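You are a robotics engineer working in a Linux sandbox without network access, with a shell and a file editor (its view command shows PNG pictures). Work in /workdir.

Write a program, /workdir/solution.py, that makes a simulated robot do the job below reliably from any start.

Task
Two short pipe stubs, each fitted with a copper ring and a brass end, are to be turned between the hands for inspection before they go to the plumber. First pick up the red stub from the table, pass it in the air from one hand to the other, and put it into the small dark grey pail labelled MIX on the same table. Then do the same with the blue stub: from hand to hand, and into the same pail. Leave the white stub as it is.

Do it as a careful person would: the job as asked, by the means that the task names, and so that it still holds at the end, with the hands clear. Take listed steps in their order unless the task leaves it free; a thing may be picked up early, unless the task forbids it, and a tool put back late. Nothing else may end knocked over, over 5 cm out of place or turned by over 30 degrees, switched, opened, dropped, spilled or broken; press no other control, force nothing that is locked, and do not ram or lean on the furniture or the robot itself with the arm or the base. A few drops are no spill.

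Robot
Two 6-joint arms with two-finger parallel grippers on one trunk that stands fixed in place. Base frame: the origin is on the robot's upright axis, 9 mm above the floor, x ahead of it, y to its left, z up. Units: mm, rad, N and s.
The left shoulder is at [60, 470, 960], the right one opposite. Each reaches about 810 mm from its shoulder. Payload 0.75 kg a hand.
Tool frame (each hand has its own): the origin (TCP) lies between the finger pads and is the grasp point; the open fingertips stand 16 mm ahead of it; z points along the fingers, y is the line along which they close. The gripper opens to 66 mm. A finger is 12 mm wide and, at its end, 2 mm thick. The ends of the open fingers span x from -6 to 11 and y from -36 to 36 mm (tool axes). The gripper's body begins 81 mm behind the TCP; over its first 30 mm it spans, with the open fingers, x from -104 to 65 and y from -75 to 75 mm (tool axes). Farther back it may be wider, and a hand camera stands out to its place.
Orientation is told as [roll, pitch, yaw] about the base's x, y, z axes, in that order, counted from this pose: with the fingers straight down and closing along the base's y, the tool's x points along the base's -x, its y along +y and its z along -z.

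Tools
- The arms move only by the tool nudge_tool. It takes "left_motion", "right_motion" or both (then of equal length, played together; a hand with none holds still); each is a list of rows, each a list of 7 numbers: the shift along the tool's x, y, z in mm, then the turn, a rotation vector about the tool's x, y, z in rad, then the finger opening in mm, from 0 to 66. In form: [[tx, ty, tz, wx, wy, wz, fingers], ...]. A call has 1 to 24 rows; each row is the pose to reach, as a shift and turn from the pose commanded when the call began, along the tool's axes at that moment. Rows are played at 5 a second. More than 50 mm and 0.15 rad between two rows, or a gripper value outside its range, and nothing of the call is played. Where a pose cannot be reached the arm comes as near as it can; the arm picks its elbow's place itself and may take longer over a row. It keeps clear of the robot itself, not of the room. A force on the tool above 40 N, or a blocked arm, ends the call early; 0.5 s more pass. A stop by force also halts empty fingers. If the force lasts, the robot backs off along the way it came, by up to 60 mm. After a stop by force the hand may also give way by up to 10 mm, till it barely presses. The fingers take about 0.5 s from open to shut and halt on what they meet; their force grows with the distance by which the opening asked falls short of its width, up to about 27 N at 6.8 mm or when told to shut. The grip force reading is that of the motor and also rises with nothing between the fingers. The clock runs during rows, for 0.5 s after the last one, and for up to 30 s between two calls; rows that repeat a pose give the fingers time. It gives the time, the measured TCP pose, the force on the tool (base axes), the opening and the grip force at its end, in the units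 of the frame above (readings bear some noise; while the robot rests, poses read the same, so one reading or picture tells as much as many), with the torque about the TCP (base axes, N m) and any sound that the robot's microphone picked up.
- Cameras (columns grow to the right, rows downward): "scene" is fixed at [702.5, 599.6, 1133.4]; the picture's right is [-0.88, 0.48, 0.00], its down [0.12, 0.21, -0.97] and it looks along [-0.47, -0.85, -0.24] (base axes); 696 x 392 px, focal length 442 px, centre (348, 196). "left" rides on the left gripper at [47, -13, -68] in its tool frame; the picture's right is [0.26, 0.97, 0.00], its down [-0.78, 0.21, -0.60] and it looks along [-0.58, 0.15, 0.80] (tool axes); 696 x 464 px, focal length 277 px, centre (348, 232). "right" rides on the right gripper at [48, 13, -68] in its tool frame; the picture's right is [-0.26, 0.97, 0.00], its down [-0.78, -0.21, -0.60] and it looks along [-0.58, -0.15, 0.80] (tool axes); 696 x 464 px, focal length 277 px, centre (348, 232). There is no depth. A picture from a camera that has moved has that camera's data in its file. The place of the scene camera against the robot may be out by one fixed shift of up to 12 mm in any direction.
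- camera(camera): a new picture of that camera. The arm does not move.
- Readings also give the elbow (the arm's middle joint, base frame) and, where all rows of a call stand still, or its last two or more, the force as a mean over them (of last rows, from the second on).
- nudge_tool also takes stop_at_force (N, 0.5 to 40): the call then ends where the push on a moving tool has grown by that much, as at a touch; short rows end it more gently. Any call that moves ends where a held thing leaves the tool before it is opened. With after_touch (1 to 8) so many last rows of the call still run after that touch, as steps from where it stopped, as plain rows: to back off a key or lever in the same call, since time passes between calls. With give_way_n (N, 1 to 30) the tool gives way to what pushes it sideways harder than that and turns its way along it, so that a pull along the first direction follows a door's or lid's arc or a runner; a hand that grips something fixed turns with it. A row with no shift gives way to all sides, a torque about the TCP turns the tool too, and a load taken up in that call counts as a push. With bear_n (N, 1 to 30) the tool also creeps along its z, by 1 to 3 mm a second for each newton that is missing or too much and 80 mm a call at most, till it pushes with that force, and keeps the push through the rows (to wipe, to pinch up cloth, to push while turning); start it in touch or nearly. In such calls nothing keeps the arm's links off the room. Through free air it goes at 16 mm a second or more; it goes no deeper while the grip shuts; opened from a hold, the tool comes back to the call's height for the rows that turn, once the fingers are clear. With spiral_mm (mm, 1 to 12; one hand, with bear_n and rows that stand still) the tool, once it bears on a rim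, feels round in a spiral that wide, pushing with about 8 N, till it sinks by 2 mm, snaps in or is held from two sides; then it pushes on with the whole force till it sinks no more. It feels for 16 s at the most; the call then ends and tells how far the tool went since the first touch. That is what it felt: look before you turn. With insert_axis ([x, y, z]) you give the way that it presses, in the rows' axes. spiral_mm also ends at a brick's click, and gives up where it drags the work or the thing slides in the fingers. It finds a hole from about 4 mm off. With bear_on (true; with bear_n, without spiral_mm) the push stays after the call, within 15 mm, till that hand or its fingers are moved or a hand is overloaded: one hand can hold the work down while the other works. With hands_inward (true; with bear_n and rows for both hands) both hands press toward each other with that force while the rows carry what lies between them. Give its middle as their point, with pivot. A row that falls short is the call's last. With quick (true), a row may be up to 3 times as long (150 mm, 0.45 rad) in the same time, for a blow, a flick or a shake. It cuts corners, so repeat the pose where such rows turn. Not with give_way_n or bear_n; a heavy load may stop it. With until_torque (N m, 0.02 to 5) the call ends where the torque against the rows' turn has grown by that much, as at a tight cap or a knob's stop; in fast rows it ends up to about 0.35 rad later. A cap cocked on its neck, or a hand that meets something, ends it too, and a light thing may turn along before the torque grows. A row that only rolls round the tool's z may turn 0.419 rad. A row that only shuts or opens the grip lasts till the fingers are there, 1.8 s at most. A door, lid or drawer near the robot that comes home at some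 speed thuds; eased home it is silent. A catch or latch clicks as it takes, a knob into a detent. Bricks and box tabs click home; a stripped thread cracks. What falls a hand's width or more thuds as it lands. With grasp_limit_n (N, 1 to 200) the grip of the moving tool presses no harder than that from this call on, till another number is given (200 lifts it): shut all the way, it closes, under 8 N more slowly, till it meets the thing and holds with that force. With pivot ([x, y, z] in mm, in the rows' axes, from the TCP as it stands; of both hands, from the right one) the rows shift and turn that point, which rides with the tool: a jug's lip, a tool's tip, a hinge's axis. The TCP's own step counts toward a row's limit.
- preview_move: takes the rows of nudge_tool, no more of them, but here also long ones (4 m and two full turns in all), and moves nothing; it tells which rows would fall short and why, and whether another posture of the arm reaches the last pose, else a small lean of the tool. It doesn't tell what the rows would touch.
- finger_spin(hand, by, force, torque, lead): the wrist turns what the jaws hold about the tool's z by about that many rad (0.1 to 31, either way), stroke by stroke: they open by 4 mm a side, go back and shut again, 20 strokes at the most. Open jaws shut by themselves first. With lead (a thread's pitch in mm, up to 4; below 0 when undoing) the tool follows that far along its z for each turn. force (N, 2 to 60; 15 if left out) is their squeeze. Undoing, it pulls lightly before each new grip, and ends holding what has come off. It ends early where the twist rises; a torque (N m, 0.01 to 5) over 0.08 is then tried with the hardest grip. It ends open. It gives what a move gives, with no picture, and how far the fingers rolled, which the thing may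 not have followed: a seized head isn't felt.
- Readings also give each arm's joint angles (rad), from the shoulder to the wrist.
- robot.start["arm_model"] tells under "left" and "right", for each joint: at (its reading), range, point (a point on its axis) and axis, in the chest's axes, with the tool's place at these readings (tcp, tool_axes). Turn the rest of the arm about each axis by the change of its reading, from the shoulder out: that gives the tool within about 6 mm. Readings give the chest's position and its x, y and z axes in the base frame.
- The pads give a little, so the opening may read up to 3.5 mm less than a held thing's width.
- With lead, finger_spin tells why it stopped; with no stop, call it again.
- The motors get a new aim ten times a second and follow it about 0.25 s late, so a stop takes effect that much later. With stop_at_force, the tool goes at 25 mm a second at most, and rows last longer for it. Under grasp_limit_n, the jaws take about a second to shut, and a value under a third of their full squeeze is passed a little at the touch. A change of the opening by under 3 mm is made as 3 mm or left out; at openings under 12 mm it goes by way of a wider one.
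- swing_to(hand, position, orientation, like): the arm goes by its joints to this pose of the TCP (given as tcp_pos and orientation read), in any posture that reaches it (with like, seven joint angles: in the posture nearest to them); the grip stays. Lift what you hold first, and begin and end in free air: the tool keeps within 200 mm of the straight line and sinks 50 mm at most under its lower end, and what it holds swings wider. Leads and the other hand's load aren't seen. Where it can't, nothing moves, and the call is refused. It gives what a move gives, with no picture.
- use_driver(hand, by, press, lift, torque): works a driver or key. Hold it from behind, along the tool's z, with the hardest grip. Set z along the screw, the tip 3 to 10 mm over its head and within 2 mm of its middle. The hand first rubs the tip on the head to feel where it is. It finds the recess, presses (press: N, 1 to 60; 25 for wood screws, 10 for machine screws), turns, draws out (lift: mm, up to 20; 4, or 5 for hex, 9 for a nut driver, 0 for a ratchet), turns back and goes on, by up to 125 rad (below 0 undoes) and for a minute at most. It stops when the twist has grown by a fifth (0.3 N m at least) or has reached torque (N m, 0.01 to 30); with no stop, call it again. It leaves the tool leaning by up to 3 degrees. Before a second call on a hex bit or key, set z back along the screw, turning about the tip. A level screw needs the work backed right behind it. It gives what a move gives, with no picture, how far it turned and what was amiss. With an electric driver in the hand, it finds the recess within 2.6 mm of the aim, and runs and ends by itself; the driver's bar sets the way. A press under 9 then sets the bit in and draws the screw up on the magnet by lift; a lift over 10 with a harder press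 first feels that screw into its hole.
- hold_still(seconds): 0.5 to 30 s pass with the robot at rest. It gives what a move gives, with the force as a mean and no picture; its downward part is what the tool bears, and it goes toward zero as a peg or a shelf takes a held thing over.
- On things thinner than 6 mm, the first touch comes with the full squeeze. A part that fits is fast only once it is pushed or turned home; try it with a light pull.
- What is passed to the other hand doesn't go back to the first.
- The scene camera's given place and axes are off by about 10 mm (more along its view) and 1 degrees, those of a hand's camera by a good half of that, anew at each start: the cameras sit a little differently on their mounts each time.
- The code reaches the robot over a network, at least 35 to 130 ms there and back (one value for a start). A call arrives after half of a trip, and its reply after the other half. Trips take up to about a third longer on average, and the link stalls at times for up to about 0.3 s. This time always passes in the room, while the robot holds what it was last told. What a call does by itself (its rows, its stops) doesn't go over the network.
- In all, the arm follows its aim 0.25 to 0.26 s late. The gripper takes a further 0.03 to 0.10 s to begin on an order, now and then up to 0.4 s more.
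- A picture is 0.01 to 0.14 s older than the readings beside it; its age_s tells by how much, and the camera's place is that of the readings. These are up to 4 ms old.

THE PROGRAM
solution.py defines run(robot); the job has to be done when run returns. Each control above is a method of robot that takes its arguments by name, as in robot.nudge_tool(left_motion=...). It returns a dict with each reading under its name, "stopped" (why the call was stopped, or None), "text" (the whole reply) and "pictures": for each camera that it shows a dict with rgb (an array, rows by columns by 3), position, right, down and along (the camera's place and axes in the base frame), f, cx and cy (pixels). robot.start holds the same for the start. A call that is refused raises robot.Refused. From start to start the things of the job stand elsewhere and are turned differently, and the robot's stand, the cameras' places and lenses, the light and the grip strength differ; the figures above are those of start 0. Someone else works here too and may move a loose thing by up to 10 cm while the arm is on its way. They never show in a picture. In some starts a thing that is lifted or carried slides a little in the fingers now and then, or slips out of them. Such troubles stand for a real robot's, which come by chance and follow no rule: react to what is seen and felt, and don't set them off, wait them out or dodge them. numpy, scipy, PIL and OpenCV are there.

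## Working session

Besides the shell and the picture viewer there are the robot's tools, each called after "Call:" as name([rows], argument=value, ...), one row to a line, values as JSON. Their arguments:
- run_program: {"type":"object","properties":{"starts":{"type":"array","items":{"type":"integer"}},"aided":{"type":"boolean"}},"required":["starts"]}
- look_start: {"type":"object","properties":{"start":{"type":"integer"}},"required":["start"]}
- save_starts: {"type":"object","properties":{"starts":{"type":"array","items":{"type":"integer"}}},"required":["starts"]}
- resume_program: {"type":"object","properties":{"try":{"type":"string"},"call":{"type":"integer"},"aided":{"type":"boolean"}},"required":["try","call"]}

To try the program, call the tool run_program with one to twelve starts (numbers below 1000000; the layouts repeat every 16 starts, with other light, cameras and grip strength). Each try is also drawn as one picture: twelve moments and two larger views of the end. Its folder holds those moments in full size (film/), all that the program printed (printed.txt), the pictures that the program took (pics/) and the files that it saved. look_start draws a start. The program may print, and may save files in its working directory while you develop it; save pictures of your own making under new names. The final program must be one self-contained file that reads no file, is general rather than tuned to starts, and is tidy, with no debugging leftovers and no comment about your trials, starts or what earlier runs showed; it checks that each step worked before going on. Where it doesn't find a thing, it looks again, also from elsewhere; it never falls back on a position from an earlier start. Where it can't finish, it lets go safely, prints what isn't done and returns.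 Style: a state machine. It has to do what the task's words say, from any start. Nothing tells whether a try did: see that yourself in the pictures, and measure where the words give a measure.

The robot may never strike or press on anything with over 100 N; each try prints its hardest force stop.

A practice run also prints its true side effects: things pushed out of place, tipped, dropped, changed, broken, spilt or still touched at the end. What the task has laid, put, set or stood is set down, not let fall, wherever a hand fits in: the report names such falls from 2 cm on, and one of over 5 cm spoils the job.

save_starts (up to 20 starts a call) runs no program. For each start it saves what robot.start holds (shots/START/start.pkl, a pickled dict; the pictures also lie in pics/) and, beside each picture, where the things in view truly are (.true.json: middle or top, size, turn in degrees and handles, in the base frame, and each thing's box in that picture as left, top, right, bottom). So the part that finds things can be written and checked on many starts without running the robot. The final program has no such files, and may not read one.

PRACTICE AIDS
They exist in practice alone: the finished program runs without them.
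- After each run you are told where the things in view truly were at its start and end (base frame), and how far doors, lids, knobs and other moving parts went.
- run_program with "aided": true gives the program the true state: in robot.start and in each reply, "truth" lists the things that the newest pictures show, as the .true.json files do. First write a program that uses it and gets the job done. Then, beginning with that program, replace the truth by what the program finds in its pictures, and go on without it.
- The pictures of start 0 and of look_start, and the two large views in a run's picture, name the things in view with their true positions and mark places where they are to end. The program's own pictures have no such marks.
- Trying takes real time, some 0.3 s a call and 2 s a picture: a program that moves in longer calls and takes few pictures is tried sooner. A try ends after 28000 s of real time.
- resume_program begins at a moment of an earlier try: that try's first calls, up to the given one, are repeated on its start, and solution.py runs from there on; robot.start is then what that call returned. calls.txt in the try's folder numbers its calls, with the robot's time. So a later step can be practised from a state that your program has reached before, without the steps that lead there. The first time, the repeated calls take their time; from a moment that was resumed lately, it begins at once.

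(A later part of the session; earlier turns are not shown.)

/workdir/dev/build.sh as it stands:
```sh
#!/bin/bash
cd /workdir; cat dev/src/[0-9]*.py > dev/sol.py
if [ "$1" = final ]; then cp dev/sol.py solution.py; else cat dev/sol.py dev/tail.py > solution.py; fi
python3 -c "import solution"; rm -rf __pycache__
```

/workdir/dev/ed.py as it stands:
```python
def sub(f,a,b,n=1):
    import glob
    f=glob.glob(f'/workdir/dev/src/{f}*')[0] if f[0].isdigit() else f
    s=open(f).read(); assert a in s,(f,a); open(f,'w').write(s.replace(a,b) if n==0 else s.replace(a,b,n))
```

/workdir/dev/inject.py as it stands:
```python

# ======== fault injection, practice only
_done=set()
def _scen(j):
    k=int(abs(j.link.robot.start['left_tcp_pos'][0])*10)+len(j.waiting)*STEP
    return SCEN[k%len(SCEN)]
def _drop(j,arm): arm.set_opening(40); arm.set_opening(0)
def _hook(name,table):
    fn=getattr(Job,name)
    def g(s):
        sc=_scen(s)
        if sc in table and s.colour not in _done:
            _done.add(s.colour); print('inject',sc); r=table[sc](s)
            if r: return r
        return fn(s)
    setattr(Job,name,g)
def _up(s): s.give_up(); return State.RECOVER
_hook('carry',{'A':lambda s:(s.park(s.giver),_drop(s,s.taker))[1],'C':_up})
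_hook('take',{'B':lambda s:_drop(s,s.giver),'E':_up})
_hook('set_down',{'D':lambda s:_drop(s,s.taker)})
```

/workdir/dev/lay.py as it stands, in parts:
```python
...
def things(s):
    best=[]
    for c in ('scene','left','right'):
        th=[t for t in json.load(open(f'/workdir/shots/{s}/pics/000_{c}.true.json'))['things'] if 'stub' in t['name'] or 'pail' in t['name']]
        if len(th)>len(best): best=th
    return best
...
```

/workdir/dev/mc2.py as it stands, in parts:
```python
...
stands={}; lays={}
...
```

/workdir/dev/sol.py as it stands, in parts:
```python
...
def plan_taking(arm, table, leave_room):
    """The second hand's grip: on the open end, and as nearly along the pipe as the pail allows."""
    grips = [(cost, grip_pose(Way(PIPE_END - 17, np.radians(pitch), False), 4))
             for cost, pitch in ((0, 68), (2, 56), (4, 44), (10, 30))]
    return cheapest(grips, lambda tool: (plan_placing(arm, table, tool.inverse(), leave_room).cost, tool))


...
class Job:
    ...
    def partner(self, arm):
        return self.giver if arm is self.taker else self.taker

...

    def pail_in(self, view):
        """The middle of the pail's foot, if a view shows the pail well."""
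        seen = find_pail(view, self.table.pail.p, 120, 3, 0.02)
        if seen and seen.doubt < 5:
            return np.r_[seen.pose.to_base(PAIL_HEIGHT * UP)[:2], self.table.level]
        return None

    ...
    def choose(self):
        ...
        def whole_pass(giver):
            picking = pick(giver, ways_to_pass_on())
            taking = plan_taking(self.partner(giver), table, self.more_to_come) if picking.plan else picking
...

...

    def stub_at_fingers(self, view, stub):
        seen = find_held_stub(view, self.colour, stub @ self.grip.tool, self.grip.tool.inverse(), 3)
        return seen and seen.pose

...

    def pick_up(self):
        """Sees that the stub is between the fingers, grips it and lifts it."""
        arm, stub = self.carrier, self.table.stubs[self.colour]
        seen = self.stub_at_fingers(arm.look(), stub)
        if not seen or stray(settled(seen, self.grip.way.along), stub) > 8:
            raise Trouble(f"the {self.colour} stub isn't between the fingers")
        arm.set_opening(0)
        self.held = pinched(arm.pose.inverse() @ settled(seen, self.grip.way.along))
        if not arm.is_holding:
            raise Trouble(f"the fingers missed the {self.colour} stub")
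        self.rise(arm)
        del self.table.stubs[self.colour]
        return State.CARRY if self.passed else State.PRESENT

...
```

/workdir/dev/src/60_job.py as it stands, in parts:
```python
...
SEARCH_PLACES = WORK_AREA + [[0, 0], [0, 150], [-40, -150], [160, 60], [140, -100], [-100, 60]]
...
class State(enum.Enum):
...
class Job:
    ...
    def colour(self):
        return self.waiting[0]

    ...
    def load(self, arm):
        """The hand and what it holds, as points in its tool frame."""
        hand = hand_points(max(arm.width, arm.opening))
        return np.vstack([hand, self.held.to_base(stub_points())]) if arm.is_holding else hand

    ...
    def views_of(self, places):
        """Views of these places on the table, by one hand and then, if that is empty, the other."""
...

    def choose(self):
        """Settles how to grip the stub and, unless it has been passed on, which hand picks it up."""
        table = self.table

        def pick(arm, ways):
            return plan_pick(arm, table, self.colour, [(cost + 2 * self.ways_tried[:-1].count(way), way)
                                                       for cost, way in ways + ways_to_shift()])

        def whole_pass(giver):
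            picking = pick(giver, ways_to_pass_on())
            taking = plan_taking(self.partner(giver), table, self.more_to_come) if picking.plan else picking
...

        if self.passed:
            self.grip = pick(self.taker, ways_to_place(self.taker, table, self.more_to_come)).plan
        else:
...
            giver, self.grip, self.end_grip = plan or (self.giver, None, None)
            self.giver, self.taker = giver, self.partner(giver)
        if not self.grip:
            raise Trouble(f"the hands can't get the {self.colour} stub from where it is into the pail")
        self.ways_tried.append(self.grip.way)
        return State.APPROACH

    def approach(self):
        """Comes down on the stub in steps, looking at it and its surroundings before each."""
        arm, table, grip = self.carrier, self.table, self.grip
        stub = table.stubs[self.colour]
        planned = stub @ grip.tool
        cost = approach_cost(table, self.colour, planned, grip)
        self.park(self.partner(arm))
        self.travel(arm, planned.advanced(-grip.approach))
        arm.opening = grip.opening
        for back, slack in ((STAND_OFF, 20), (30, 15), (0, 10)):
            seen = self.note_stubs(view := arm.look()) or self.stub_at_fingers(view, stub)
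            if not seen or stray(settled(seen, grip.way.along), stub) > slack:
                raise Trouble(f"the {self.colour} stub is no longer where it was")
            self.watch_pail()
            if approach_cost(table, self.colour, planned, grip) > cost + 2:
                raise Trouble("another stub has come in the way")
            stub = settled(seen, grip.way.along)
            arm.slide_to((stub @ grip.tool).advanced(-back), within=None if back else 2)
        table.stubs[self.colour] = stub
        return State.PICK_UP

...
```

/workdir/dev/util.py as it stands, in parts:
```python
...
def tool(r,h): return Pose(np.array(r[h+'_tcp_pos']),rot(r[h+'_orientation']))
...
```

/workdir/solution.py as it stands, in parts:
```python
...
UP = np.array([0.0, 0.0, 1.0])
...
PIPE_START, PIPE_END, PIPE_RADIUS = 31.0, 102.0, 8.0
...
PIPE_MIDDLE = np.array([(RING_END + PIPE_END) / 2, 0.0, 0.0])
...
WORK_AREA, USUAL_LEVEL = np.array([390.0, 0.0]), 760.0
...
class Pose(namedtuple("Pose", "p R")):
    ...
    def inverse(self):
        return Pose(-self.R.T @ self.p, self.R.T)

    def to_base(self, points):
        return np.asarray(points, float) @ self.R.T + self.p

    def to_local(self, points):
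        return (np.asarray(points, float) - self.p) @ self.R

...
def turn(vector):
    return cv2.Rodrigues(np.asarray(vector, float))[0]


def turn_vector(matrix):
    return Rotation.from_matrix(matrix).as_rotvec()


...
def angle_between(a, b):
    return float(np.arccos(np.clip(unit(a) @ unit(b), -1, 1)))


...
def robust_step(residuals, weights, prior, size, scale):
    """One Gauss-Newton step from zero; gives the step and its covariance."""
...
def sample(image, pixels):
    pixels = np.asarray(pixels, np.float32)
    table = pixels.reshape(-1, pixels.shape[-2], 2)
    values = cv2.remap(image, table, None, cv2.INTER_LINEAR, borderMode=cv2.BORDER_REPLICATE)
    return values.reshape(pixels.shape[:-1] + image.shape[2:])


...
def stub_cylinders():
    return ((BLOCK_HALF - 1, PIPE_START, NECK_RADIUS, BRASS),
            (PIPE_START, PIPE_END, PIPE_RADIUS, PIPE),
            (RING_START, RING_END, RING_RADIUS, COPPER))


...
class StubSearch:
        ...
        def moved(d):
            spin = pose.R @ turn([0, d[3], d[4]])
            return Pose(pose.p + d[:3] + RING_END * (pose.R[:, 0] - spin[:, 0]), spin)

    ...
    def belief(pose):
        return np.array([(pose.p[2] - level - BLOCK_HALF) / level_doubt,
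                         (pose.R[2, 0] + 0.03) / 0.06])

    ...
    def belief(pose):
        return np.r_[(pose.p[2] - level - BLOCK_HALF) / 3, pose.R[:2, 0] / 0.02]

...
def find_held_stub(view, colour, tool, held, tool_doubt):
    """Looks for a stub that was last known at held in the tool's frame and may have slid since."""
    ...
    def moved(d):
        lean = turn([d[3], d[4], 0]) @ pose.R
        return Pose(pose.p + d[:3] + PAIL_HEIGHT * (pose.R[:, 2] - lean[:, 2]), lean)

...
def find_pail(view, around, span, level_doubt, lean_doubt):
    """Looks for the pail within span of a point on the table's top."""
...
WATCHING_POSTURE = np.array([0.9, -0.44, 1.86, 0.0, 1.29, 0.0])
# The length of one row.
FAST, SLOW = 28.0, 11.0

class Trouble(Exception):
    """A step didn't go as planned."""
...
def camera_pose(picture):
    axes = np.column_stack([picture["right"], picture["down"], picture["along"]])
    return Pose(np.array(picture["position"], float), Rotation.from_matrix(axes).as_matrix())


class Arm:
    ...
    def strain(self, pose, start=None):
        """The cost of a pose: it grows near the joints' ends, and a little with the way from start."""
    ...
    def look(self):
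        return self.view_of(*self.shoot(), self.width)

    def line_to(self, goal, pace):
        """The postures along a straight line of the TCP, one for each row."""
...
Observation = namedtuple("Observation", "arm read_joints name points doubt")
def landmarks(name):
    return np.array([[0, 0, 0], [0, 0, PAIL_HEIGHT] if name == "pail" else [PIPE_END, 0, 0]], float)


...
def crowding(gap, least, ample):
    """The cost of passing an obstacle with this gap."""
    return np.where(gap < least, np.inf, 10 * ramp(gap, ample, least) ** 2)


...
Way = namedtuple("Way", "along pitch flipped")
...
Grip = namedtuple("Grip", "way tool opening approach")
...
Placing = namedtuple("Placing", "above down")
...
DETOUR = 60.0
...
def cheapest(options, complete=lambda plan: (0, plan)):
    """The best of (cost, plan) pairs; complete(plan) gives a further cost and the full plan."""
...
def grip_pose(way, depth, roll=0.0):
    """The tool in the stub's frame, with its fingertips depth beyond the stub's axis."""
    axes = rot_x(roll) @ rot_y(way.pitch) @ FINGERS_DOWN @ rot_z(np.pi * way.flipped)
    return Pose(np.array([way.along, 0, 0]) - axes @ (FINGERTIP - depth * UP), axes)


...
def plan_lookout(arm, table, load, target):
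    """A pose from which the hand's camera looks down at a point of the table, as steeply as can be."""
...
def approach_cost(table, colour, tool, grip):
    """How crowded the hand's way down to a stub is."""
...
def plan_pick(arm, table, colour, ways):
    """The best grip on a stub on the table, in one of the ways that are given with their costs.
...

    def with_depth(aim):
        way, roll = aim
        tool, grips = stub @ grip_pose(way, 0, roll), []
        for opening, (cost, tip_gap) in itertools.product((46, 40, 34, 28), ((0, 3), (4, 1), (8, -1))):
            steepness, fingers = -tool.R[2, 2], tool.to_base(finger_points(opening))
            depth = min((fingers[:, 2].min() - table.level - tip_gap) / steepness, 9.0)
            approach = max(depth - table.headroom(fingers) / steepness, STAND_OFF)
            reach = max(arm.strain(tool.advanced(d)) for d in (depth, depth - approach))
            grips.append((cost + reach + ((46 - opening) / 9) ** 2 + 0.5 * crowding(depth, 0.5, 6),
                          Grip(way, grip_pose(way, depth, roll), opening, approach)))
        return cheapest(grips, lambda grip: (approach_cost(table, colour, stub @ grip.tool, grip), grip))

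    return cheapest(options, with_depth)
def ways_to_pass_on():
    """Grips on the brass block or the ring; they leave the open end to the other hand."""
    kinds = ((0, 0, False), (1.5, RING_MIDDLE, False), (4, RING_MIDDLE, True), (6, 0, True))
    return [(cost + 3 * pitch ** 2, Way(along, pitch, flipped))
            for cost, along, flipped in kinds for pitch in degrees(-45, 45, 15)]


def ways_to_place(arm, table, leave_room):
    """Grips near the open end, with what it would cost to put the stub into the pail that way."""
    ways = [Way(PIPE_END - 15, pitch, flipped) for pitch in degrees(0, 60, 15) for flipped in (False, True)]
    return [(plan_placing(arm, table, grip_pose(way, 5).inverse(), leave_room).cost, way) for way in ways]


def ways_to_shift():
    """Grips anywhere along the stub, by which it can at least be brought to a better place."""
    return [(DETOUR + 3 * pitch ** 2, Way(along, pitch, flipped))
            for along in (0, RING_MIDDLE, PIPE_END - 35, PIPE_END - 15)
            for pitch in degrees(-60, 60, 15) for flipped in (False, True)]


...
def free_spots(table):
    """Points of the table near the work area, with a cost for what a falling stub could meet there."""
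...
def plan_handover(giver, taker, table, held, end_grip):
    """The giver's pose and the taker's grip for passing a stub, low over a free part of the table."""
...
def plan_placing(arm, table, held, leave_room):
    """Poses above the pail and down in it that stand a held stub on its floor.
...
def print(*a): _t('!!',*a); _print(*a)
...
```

View /workdir/pics/a.png

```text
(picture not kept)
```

```bash
cd /workdir/dev; awk 'length>100 {n++} END{print n" lines over 100"}' sol.py; awk 'length>108 {print FILENAME": "FNR": "length}' src/*.py; sed -n 72,146p src/20_view.py; sed -n 40,70p src/45_calib.py; sed -n 1,84p src/35_pail.py; python3 -m pyflakes sol.py 2>&1 | head
```

```text
43 lines over 100
src/60_job.py: 251: 109

    def hide_fingers(self, tool, width):
        for side in (-1, 1):
            corners = tool.to_base(finger_corners(side, width))
            for i in range(len(corners) - 1):
                self.hide(corners[i:i + 2])

    def scan_lines(self, pixels, normals, reach):
        """Pixels at half-pixel steps along each normal, and their distances from the middle."""
        offsets = np.arange(-2 * round(reach) - 2, 2 * round(reach) + 3) / 2
        return pixels[:, None] + offsets[:, None] * normals[:, None], offsets

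    def strongest_rise(self, profiles, lines, offsets):
        """On each scan line: where its profile rises most, and by how much."""
        free = self.is_free(lines)
        rise = (profiles[:, 4:] - profiles[:, :-4]) * (free[:, 4:] & free[:, :-4])
        nearness = 1 - 0.5 * (offsets[2:-2] / offsets[-1]) ** 2
        best, rows = (rise * nearness).argmax(axis=1), np.arange(len(rise))
        return lines[rows, best + 2], rise[rows, best]

    def sharpen(self, pixels, normals):
        """Moves edge pixels to where the colour is midway between those on the two sides."""
        offsets = np.linspace(-2.5, 2.5, 11)
        colours = sample(self.rgb, pixels[:, None] + offsets[:, None] * normals[:, None])
        change = colours[:, -1] - colours[:, 0]
        share = np.einsum("nkc,nc->nk", colours - colours[:, :1], change)
        share = np.clip(share / ((change ** 2).sum(axis=1, keepdims=True) + 1), 0, 1)
        shift = 2.5 - 0.25 * (share[:, 1:] + share[:, :-1]).sum(axis=1)
        return pixels + np.clip(shift, -1.2, 1.2)[:, None] * normals


def finger_outline(width):
    points, tangents = [], []
    for side in (-1, 1):
        for (a, b), count in zip((FINGER_EDGES + [0, width / 2, 0]) * [1, side, 1], (14, 6, 12)):
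            points.append(a + np.linspace(0.05, 0.95, count)[:, None] * (b - a))
            tangents.append(np.tile(side * unit(b - a), (count, 1)))
    return np.vstack(points), np.vstack(tangents)


def fit_camera_mount(pictures, width, nominal):
    """A hand camera's true pose in its tool frame, from the outline of the black fingers.

    Also gives the share of that outline which was found.
    """
    brightest = np.max([picture["rgb"] for picture in pictures], axis=0)
    view = View(dict(pictures[0], rgb=brightest), nominal)
    light = np.log(view.value + 15)
    points, tangents = finger_outline(width)
    normals = view.normals(points, tangents)
    shift = np.zeros(3)
    for step, gap in ((2.0, 6.0), (0.5, 2.5)):
        shifts = shift + step * grid(*[np.arange(-11, 12)] * 3)
        pixels = view.project(points - shifts[:, None])
        inside = sample(light, pixels - gap * normals)
        outside = sample(light, pixels + gap * normals)
        merit = np.clip(outside - inside, -1, 1) - ramp(inside, 4.4, 5.0)
        shift = shifts[(merit.mean(axis=1) - 5e-5 * (shifts ** 2).sum(axis=1)).argmax()]

    def project(x):
        view.pose = Pose(nominal.p + x[:3], nominal.R @ turn(x[3:]))
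        return view.project(points)

    x = np.r_[shift, 0, 0, 0]
    for reach in (6, 4, 3, 2, 2):
        lines, offsets = view.scan_lines(project(x), normals, reach)
        found, rise = view.strongest_rise(sample(view.value, lines), lines, offsets)
        found = view.sharpen(found, normals)
        x = x + robust_step(lambda d: ((project(x + d) - found) * normals).sum(axis=1),
                            4.0 * (rise > 12), lambda d: (x + d) / np.repeat([6.0, 0.01], 3),
                            6, reach / 1.5)[0]
    miss = np.abs(((project(x) - found) * normals).sum(axis=1))
    return view.pose, float(np.mean((rise > 12) & (miss < 1.0)))



    def residuals(x):
        misses = []
        for seen in observations:
            miss = camera(x, seen).to_local(thing(x, seen.name).to_base(landmarks(seen.name)))
            miss -= seen.points
            sight, distance = unit(seen.points), np.linalg.norm(seen.points[0])
            depth = (miss * sight).sum(axis=1, keepdims=True) * sight
            misses.append((miss - depth) / (0.004 * distance) + depth / (seen.doubt + 0.01 * distance))
        return np.ravel(misses)

    x = np.zeros(first + 3 * len(names))
    x[:first - 1] = np.ravel([arm.joint_offset for arm in arms])
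    for i, name in enumerate(names):
        ends = np.median([camera(x, seen).to_base(seen.points)
                          for seen in observations if seen.name == name], axis=0)
        axis = ends[1] - ends[0]
        x[first + 3 * i:][:3] = ends[0, 0], ends[0, 1], np.arctan2(axis[1], axis[0])
        x[first - 1] += (ends[0, 2] - (name != "pail") * BLOCK_HALF) / len(names)
    usual = np.tile([0.02, 0.012, 0.015, 0.05, 0.05, 0.07], len(arms))
    for scale in (60, 40, 20, 10, 6, 5, 4, 4):
        x = x + robust_step(lambda d: residuals(x + d), 0.5,
                            lambda d: (x + d)[:first - 1] / usual, len(x), scale)[0]
    for i, arm in enumerate(arms):
        arm.joint_offset = x[6 * i:][:6]
    return x[first - 1], {name: thing(x, name) for name in names}


# ---------------------------------------------------------------- finding the pail

def pail_contours(eye):
    """Outline and rim line of the pail as points and tangents, in its frame (origin at its foot)."""
    facing, distance = np.arctan2(eye[1], eye[0]), max(np.hypot(eye[0], eye[1]), 1e-6)
    flare = (PAIL_RIM_RADIUS - PAIL_FOOT_RADIUS) / PAIL_HEIGHT
    spread = np.arccos(min((PAIL_FOOT_RADIUS + flare * eye[2]) / distance, 1.0))
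    around = np.linspace(-np.pi, np.pi, 72, endpoint=False)

    def arc(angles, radius, z):
        c, s = np.cos(facing + angles), np.sin(facing + angles)
        return np.column_stack([radius * c, radius * s, z + 0 * c]), np.column_stack([s, -c, 0 * c])

    parts = [arc(around[np.abs(around) >= spread], PAIL_RIM_RADIUS, PAIL_HEIGHT),
             arc(around[np.abs(around) < spread], PAIL_FOOT_RADIUS, 0.0)]
    for side in (-1, 1) if spread > 0 else ():
        foot = arc(np.array([side * spread]), PAIL_FOOT_RADIUS, 0.0)[0]
        wall = arc(np.array([side * spread]), PAIL_RIM_RADIUS, PAIL_HEIGHT)[0] - foot
        parts.append((foot + np.linspace(0.1, 0.9, 8)[:, None] * wall,
                      np.tile(-side * unit(wall), (8, 1))))
    outline = tuple(np.vstack(column) for column in zip(*parts))
    return outline, arc(around[np.abs(around) < spread - 0.3],
                        PAIL_RIM_RADIUS - PAIL_WALL / 2, PAIL_HEIGHT)


def unlike_pail(view):
    """Low on the pail's dark neutral grey, high on the table even where that is shaded."""
    warmth = view.chroma.sum(axis=2) + 0.4
    coloured = np.clip(np.maximum(warmth, view.tint() - 0.2), 0, 0.5) * ramp(view.value, 25, 60)
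    return (np.log(view.value + 30) + coloured).astype(np.float32)


def pail_outline(view, pose):
    points, tangents = pail_contours(pose.to_local(view.pose.p))[0]
    return points, view.normals(pose.to_base(points), tangents @ pose.R.T)


def pail_merits(view, contrast, pose, shifts, gap_mm):
    """For the pail shifted by each of the shifts: how well its outline and its grey show."""
    points, normals = pail_outline(view, pose)
    middle = pose.to_base([0, 0, 0.6 * PAIL_HEIGHT])
    gap = max(2.0, gap_mm * view.f / max(view.pose.to_local(middle)[2], 80))
    pixels = view.project(pose.to_base(points) + shifts[:, None])
    inside, outside = pixels - gap * normals, pixels + gap * normals
    free = view.is_free(inside) & view.is_free(outside)
    edge = ramp(sample(contrast, outside) - sample(contrast, inside), 0.1, 0.45)
    centres = view.project(middle + shifts)[:, None]
    body = np.concatenate([centres + k * (pixels[:, ::2] - centres) for k in (0.3, 0.6, 0.8)], 1)
    grey = (sample(view.value, body) < 150) & (np.abs(sample(view.chroma, body).sum(-1) + 0.4) < 0.3)
    body_free = view.is_free(body)
    return ((edge * free).sum(axis=1) / np.maximum(free.sum(axis=1), 0.35 * len(points))
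            * ramp((grey & body_free).sum(axis=1) / (body_free.sum(axis=1) + 1), 0.3, 0.65))


def refine_pail(view, contrast, pose, belief):
    def moved(d):
        lean = turn([d[3], d[4], 0]) @ pose.R
        return Pose(pose.p + d[:3] + PAIL_HEIGHT * (pose.R[:, 2] - lean[:, 2]), lean)

    def residuals(d):
        return ((view.project(moved(d).to_base(points)) - found) * normals).sum(axis=1)

    light = np.log(view.value + 30)
    covariance = None
    for reach_mm in (16, 12, 8, 6, 4, 3, 2, 2):
        scale = view.f / max(view.pose.to_local(pose.to_base(PAIL_HEIGHT * UP))[2], 80)
        reach = max(3.0, reach_mm * scale)
        points, normals = pail_outline(view, pose)
        lines, offsets = view.scan_lines(view.project(pose.to_base(points)), normals, reach)
        found, rise = view.strongest_rise(sample(contrast, lines), lines, offsets)
        found, weights = view.sharpen(found, normals), ramp(rise, 0.08, 0.25)
        rim, tangents = pail_contours(pose.to_local(view.pose.p))[1]
        if len(rim) and reach_mm <= 6:
            across = view.normals(pose.to_base(rim), tangents @ pose.R.T)
            lines = view.scan_lines(view.project(pose.to_base(rim)), across, reach)[0]
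            gap = (1.0 + 0.7 * PAIL_WALL * scale) * across[:, None]
            ridge = sample(light, lines) - np.maximum(sample(light, lines - gap),
                                                      sample(light, lines + gap))
            ridge = np.maximum(ridge, 0) * view.is_free(lines)
            crest = (ridge >= 0.7 * ridge.max(axis=1, keepdims=True))[..., None]
            points, normals = np.vstack([points, rim]), np.vstack([normals, across])
            found = np.vstack([found, (lines * crest).sum(axis=1) / crest.sum(axis=1)])
            weights = np.r_[weights, 0.5 * ramp(ridge.max(axis=1), 0.03, 0.1)]
        step, covariance = robust_step(residuals, weights * (3 / reach) ** 2,
python3.13: No module named pyflakes
```

```bash
cd /workdir/dev; python3 - <<'E'
from ed import sub
s=open('src/60_job.py').read()
a=s.index('    def stub_at_fingers'); b=s.index('    def pick_up')
blk=s[a:b]; s=s[:a]+s[b:]
s=s.replace('    def pail_in(self, view):',blk+'    def pail_in(self, view):')
s=s.replace('''            taking = plan_taking(self.partner(giver), table, self.more_to_come) if picking.plan else picking
''','''            if not picking.plan:
                return picking
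            taking = plan_taking(self.partner(giver), table, self.more_to_come)
''')
open('src/60_job.py','w').write(s)
E
bash build.sh; python3 - <<'E'
import ast,re,collections
s=open('/workdir/dev/sol.py').read(); t=ast.parse(s)
names=set()
for n in ast.walk(t):
    if isinstance(n,(ast.FunctionDef,ast.ClassDef)): names.add(n.name)
    if isinstance(n,ast.Name) and isinstance(n.ctx,ast.Store): names.add(n.id)
    if isinstance(n,ast.Attribute) and isinstance(n.ctx,ast.Store): names.add(n.attr)
c=collections.Counter(re.findall(r'\w+',s)); print('unused',[n for n in names if c[n]<2])
for f in ast.walk(t):
    if isinstance(f,ast.FunctionDef):
        used={n.id for n in ast.walk(f) if isinstance(n,ast.Name) and isinstance(n.ctx,ast.Load)}
        st={n.id for n in ast.walk(f) if isinstance(n,ast.Name) and isinstance(n.ctx,ast.Store)}|{a.arg for a in f.args.args}
        if st-used-{'_','self'}: print(f.name,st-used)
E
grep -n "pace" sol.py; awk 'length>100 {print FILENAME":"FNR": "$0}' src/*.py | cut -c5-150; (echo; echo "SCEN='AAB'; STEP=1"; cat inject.py) >> ../solution.py
```

```text
unused ['regrip', 'locate', 'recover', 'present', 'carry', '__matmul__', 'pick_up', 'finish', 'survey', 'set_down', 'confirm', 'choose', 'take', 'give_up', 'hand_off']
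215:        offsets = np.linspace(-2.5, 2.5, 11)
228:            points.append(a + np.linspace(0.05, 0.95, count)[:, None] * (b - a))
353:            for t in np.linspace(-core, core, 5):
547:    around = np.linspace(-np.pi, np.pi, 72, endpoint=False)
558:        parts.append((foot + np.linspace(0.1, 0.9, 8)[:, None] * wall,
810:    def line_to(self, goal, pace):
814:        count = int(max(np.linalg.norm(goal.p - start.p), 220 * np.linalg.norm(swing)) / pace) + 1
822:        fine = np.linspace(start, goal, 13)
826:        return list(np.linspace(start, goal, int(12 * longest / FAST) + 2)[1:])
848:            steps += list(np.linspace(steps[-1], aim, count + 2)[1:])
874:    def slide_to(self, goal, pace=SLOW, within=None):
877:            self.follow(self.line_to(goal, pace))
971:    points = grid(*[np.linspace(a, b, int((b - a) / 13) + 2) for a, b in zip(low, high)])
996:             for x in np.linspace(start, end, int((end - start) / 12) + 2) for a in around]
20_view.py:44:         """How far each pixel is from neutral grey, once chroma is counted from the table's colour."""
30_stub.py:96:     """Fits the stub of one colour to a view. Spill is how much that colour beside it counts against."""
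30_stub.py:136:         hits, missed = (coloured & on_pipe).sum(), self.against[rows, columns][on_pipe & ~coloured].sum()
30_stub.py:167:             step, covariance = robust_step(residuals, weights, lambda d: belief(moved(d)), 5, 0.7 * reach)
35_pail.py:4:     """Outline and rim line of the pail as points and tangents, in its frame (origin at its foot)."""
35_pail.py:49:     grey = (sample(view.value, body) < 150) & (np.abs(sample(view.chroma, body).sum(-1) + 0.4) < 0.3)
40_arm.py:58:         self.mount = self.given_mount = read.inverse() @ camera_pose(link.readings["pictures"][name])
40_arm.py:107:         """The cost of a pose: it grows near the joints' ends, and a little with the way from start."""
40_arm.py:126:         fits = [fit_camera_mount(some, self.width, self.given_mount) for some in (pictures, pictures[:1])]
40_arm.py:164:             aim, at, self.heading = np.where(turning, q + lead, aim), np.where(turning, q, at), heading
40_arm.py:174:             count = int(max(np.linalg.norm(hop.p) / 45, np.linalg.norm(turn_vector(hop.R)) / 0.14, elbow))
45_calib.py:21:     sightings["pail"] = find_pail(view, np.r_[WORK_AREA + [50, 0], level], 340, level_doubt, lean_doubt)
45_calib.py:22:     return [Observation(arm, read_joints, name, view.pose.to_local(seen.pose.to_base(landmarks(name))),
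45_calib.py:48:             misses.append((miss - depth) / (0.004 * distance) + depth / (seen.doubt + 0.01 * distance))
50_plan.py:36:     hoops = [[x, radius * np.cos(a), radius * np.sin(a)] for start, end, radius, _ in stub_cylinders()
50_plan.py:76:         """How far the points are above the height at which they clear the pail wherever it stands."""
50_plan.py:89:         """Outlines the bare top, on whose colour the views agree, and marks bulky, coloured things."""
50_plan.py:100:         top, taken = (cv2.morphologyEx(mask.astype(np.uint8), cv2.MORPH_OPEN, np.ones((5, 5), np.uint8))
55_choose.py:4: # Where along a stub the fingers close, how far the hand leans to the open end, and which way it faces.
55_choose.py:46:     """A pose from which the hand's camera looks down at a point of the table, as steeply as can be."""
55_choose.py:60:     points = np.vstack([tool.advanced(-back).to_base(hand) for back in np.arange(0, grip.approach, 30)])
55_choose.py:84:         for opening, (cost, tip_gap) in itertools.product((46, 40, 34, 28), ((0, 3), (4, 1), (8, -1))):
55_choose.py:91:         return cheapest(grips, lambda grip: (approach_cost(table, colour, stub @ grip.tool, grip), grip))
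55_choose.py:105:     ways = [Way(PIPE_END - 15, pitch, flipped) for pitch in degrees(0, 60, 15) for flipped in (False, True)]
55_choose.py:106:     return [(plan_placing(arm, table, grip_pose(way, 5).inverse(), leave_room).cost, way) for way in ways]
55_choose.py:120:     return cheapest(grips, lambda tool: (plan_placing(arm, table, tool.inverse(), leave_room).cost, tool))
55_choose.py:124:     """Points of the table near the work area, with a cost for what a falling stub could meet there."""
55_choose.py:137:     """The giver's pose and the taker's grip for passing a stub, low over a free part of the table."""
55_choose.py:170:     return cheapest([(cost + height / 30, spot + height * UP) for cost, spot in free_spots(table)[:6]
55_choose.py:228:     """Poses that put a held stub on a free part of the table, handy for the arm that takes it next."""
55_choose.py:236:         pose = Pose(spot - np.r_[(axes @ held.to_base(PIPE_MIDDLE))[:2], (load @ axes[2]).min()], axes)
55_choose.py:239:         options.append((3 * angle_between(axes @ held.R[:, 0], toward) ** 2 + np.linalg.norm(toward) / 25
60_job.py:130:                 lookout = plan_lookout(arm, self.table, self.load(arm), np.r_[place, self.table.level + 20])
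60_job.py:136:         """Updates the stubs that a view shows on the table; gives the seen pose of the one in turn."""
60_job.py:182:         if all(np.linalg.norm(foot - known) > slack for known in (self.table.pail.p, *self.pail_alarms)):
60_job.py:229:         places = [table.pail.p[:2], *([last.to_base(PIPE_MIDDLE)[:2]] if last else []), *SEARCH_PLACES]
60_job.py:244:         """Settles how to grip the stub and, unless it has been passed on, which hand picks it up."""
60_job.py:248:             return plan_pick(arm, table, self.colour, [(cost + 2 * self.ways_tried[:-1].count(way), way)
60_job.py:261:             plan = cheapest([(0, self.giver), (2 * DETOUR if self.held else 5, self.taker)], whole_pass).plan
60_job.py:265:             raise Trouble(f"the hands can't get the {self.colour} stub from where it is into the pail")
60_job.py:310:         self.handover = end_grip and plan_handover(self.giver, self.taker, self.table, self.held, end_grip)
60_job.py:323:             seen = find_held_stub(arm.look(), self.colour, stub @ self.held.inverse(), self.held, doubt)
```

```bash
cd /workdir/dev; python3 - <<'E'
from ed import sub
sub('20','"""How far each pixel is from neutral grey, once chroma is counted from the table\'s colour."""','"""How far each pixel is from neutral grey; chroma counts from the table\'s colour."""')
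sub('30','"""Fits the stub of one colour to a view. Spill is how much that colour beside it counts against."""','"""Fits the stub of one colour to a view; spill weighs that colour where it shows beside it."""')
sub('30','''        hits, missed = (coloured & on_pipe).sum(), self.against''','''        hits = (coloured & on_pipe).sum()
        missed = self.against''')
sub('30','''robust_step(residuals, weights, lambda d: belief(moved(d)), 5, 0.7 * reach)''','''robust_step(residuals, weights, lambda d: belief(moved(d)),
                                           5, 0.7 * reach)''')
sub('35','"""Outline and rim line of the pail as points and tangents, in its frame (origin at its foot)."""','"""The pail\'s outline and rim line as points and tangents, from the middle of its foot."""')
sub('35','''    grey = (sample(view.value, body) < 150) & (np.abs(sample(view.chroma, body).sum(-1) + 0.4) < 0.3)
''','''    warmth = sample(view.chroma, body).sum(axis=-1) + 0.4
    grey = (sample(view.value, body) < 150) & (np.abs(warmth) < 0.3)
''')
sub('40','''        self.mount = self.given_mount = read.inverse() @ camera_pose(link.readings["pictures"][name])
''','''        self.given_mount = read.inverse() @ camera_pose(link.readings["pictures"][name])
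        self.mount = self.given_mount
''')
sub('40','''"""The cost of a pose: it grows near the joints' ends, and a little with the way from start."""''','''"""A pose's cost: it grows near the joints' ends, and a little with the way from start."""''')
sub('40','''self.given_mount) for some in''','''self.given_mount)
                for some in''')
sub('40','''            aim, at, self.heading = np.where(turning, q + lead, aim), np.where(turning, q, at), heading
''','''            aim, at = np.where(turning, q + lead, aim), np.where(turning, q, at)
            self.heading = heading
''')
sub('40','''            count = int(max(np.linalg.norm(hop.p) / 45, np.linalg.norm(turn_vector(hop.R)) / 0.14, elbow))
''','''            shift, swing = np.linalg.norm([hop.p, turn_vector(hop.R)], axis=1)
            count = int(max(shift / 45, swing / 0.14, elbow))
''')
sub('40','def line_to(self, goal, pace):','def line_to(self, goal):')
sub('40','/ pace) + 1','/ LINE_ROW) + 1')
sub('40','/ FAST) + 2','/ ARC_ROW) + 2')
sub('40','''# The length of one row.
FAST, SLOW = 28.0, 11.0''','''# The length of one row, on swings through free air and on straight ways among the things.
ARC_ROW, LINE_ROW = 28.0, 11.0''')
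sub('40','''        count = int(max(np.linalg.norm(goal.p - start.p), 220 * np.linalg.norm(swing)) / LINE_ROW) + 1
''','''        length = max(np.linalg.norm(goal.p - start.p), 220 * np.linalg.norm(swing))
        count = int(length / LINE_ROW) + 1
''')
sub('40','goal, pace=SLOW, within','goal, within'); sub('40','self.line_to(goal, pace)','self.line_to(goal)')
sub('45','''    sightings["pail"] = find_pail(view, np.r_[WORK_AREA + [50, 0], level], 340, level_doubt, lean_doubt)
    return [Observation(arm, read_joints, name, view.pose.to_local(seen.pose.to_base(landmarks(name))),
                        seen.doubt) for name, seen in sightings.items() if seen and seen.doubt < 6]''','''    around = np.r_[WORK_AREA + [50, 0], level]
    sightings["pail"] = find_pail(view, around, 340, level_doubt, lean_doubt)
    return [Observation(arm, read_joints, name,
                        view.pose.to_local(seen.pose.to_base(landmarks(name))), seen.doubt)
            for name, seen in sightings.items() if seen and seen.doubt < 6]''')
sub('45','''(0.004 * distance) + depth''','''(0.004 * distance)
                          + depth''')
sub('50','''np.sin(a)] for start, end, radius, _ in stub_cylinders()
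''','''np.sin(a)]
             for start, end, radius, _ in stub_cylinders()
''')
sub('50','"""How far the points are above the height at which they clear the pail wherever it stands."""','"""How far the points are above the height that clears the pail wherever it stands."""')
sub('50','"""Outlines the bare top, on whose colour the views agree, and marks bulky, coloured things."""','"""Outlines the top, on whose colour the views agree, and marks bulky, coloured things."""')
sub('50','''        top, taken = (cv2.morphologyEx(mask.astype(np.uint8), cv2.MORPH_OPEN, np.ones((5, 5), np.uint8))
''','''        patch = np.ones((5, 5), np.uint8)
        top, taken = (cv2.morphologyEx(mask.astype(np.uint8), cv2.MORPH_OPEN, patch)
''')
sub('55','# Where along a stub the fingers close, how far the hand leans to the open end, and which way it faces.','# Where along a stub the fingers close, the hand\'s lean to the open end, and which way it faces.')
sub('55','"""A pose from which the hand\'s camera looks down at a point of the table, as steeply as can be."""','"""A pose from which the hand\'s camera looks steeply down at a point of the table."""')
sub('55','''.to_base(hand) for back in np.arange''','''.to_base(hand)
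                        for back in np.arange''')
sub('55','''        tool, grips = stub @ grip_pose(way, 0, roll), []
        for opening, (cost, tip_gap) in itertools.product((46, 40, 34, 28), ((0, 3), (4, 1), (8, -1))):
''','''        tool, grips = stub @ grip_pose(way, 0, roll), []
        for opening, tip_gap in itertools.product((46, 40, 34, 28), (3, 1, -1)):
''')
sub('55','''            grips.append((cost + reach + ((46 - opening) / 9) ** 2 + 0.5 * crowding(depth, 0.5, 6),
                          Grip(way, grip_pose(way, depth, roll), opening, approach)))
        return cheapest(grips, lambda grip: (approach_cost(table, colour, stub @ grip.tool, grip), grip))
''','''            risk = ((46 - opening) / 9) ** 2 + 2 * (3 - tip_gap) + 0.5 * crowding(depth, 0.5, 6)
            grips.append((reach + risk, Grip(way, grip_pose(way, depth, roll), opening, approach)))
        return cheapest(grips, with_approach)
''')
sub('55','''    def with_depth(aim):''','''    def with_approach(grip):
        return approach_cost(table, colour, stub @ grip.tool, grip), grip

    def with_depth(aim):''')
sub('55','''    ways = [Way(PIPE_END - 15, pitch, flipped) for pitch in degrees(0, 60, 15) for flipped in (False, True)]
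    return [(plan_placing(arm, table, grip_pose(way, 5).inverse(), leave_room).cost, way) for way in ways]''','''    ways = [Way(PIPE_END - 15, pitch, flipped)
            for pitch in degrees(0, 60, 15) for flipped in (False, True)]
    return [(plan_placing(arm, table, grip_pose(way, 5).inverse(), leave_room).cost, way)
            for way in ways]''')
sub('55','''    return cheapest(grips, lambda tool: (plan_placing(arm, table, tool.inverse(), leave_room).cost, tool))''','''
    def with_placing(tool):
        return plan_placing(arm, table, tool.inverse(), leave_room).cost, tool

    return cheapest(grips, with_placing)''')
sub('55','"""Points of the table near the work area, with a cost for what a falling stub could meet there."""','"""Points of the work area, each with a cost for what a falling stub could meet there."""')
sub('55','"""The giver\'s pose and the taker\'s grip for passing a stub, low over a free part of the table."""','"""The giver\'s pose and the taker\'s grip for passing a stub, over a free part of the table."""')
sub('55','''    return cheapest([(cost + height / 30, spot + height * UP) for cost, spot in free_spots(table)[:6]
                     for height in (195, 215)], complete).plan''','''    middles = [(cost + height / 30, spot + height * UP)
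               for cost, spot in free_spots(table)[:6] for height in (195, 215)]
    return cheapest(middles, complete).plan''')
sub('55','"""Poses that put a held stub on a free part of the table, handy for the arm that takes it next."""','"""Poses that put a held stub on the table, handy for the arm that takes it next."""')
sub('55','''        pose = Pose(spot - np.r_[(axes @ held.to_base(PIPE_MIDDLE))[:2], (load @ axes[2]).min()], axes)
''','''        lowest = np.r_[(axes @ held.to_base(PIPE_MIDDLE))[:2], (load @ axes[2]).min()]
        pose = Pose(spot - lowest, axes)
''')
sub('55','''        options.append((3 * angle_between(axes @ held.R[:, 0], toward) ** 2 + np.linalg.norm(toward) / 25
                        + arm.strain(pose) + arm.strain(above), Placing(above, pose)))''','''        unhandy = 3 * angle_between(axes @ held.R[:, 0], toward) ** 2 + np.linalg.norm(toward) / 25
        options.append((unhandy + arm.strain(pose) + arm.strain(above), Placing(above, pose)))''')
sub('60','''                lookout = plan_lookout(arm, self.table, self.load(arm), np.r_[place, self.table.level + 20])
''','''                target = np.r_[place, self.table.level + 20]
                lookout = plan_lookout(arm, self.table, self.load(arm), target)
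''')
sub('60','"""Updates the stubs that a view shows on the table; gives the seen pose of the one in turn."""','"""Updates the stubs that a view shows on the table; gives the pose of the one in turn."""')
sub('60','''        if all(np.linalg.norm(foot - known) > slack for known in (self.table.pail.p, *self.pail_alarms)):
''','''        if np.linalg.norm(foot - [self.table.pail.p, *self.pail_alarms], axis=1).min() > slack:
''')
sub('60','''        places = [table.pail.p[:2], *([last.to_base(PIPE_MIDDLE)[:2]] if last else []), *SEARCH_PLACES]
        pail_seen = False
        for view in self.views_of(places):''','''        places = [table.pail.p[:2]] + ([last.to_base(PIPE_MIDDLE)[:2]] if last else [])
        pail_seen = False
        for view in self.views_of([*places, *SEARCH_PLACES]):''')
s=open('src/60_job.py').read()
a=s.index('    def choose(self)'); b=s.index('    def approach(self)')
s=s[:a]+'''    def choose(self):
        """Settles how to grip the stub and, unless it has been passed on, which hand does."""
        table = self.table

        def pick(arm, ways):
            ways = [(cost + 2 * self.ways_tried[:-1].count(way), way)
                    for cost, way in ways + ways_to_shift()]
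            return plan_pick(arm, table, self.colour, ways)

        def whole_pass(giver):
            picking = pick(giver, ways_to_pass_on())
            if not picking.plan:
                return picking
            taking = plan_taking(self.partner(giver), table, self.more_to_come)
            return picking.cost + min(taking.cost, 4 * DETOUR), (giver, picking.plan, taking.plan)

        if self.passed:
            self.grip = pick(self.taker, ways_to_place(self.taker, table, self.more_to_come)).plan
        else:
            givers = [(0, self.giver), (2 * DETOUR if self.held else 5, self.taker)]
            plan = cheapest(givers, whole_pass).plan
            giver, self.grip, self.end_grip = plan or (self.giver, None, None)
            self.giver, self.taker = giver, self.partner(giver)
        if not self.grip:
            raise Trouble(f"the {self.colour} stub can't be gripped where it is")
        self.ways_tried.append(self.grip.way)
        return State.APPROACH

'''+s[b:]
open('src/60_job.py','w').write(s)
sub('60','''        self.handover = end_grip and plan_handover(self.giver, self.taker, self.table, self.held, end_grip)
''','''        self.handover = end_grip and plan_handover(self.giver, self.taker, self.table,
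                                                   self.held, end_grip)
''')
sub('60','''            seen = find_held_stub(arm.look(), self.colour, stub @ self.held.inverse(), self.held, doubt)
''','''            giving = stub @ self.held.inverse()
            seen = find_held_stub(arm.look(), self.colour, giving, self.held, doubt)
''')
E
sed -i 's/line_to(\([^;]*\),11)/line_to(\1)/g' mc2.py mc.py
bash build.sh; awk 'length>100 {print FILENAME":"FNR": "$0}' src/*.py; (echo; echo "SCEN='AAB'; STEP=1"; cat inject.py) >> ../solution.py; OMP_NUM_THREADS=1 timeout 200 python3 mc2.py 5 40
```

```text
6 samples
```

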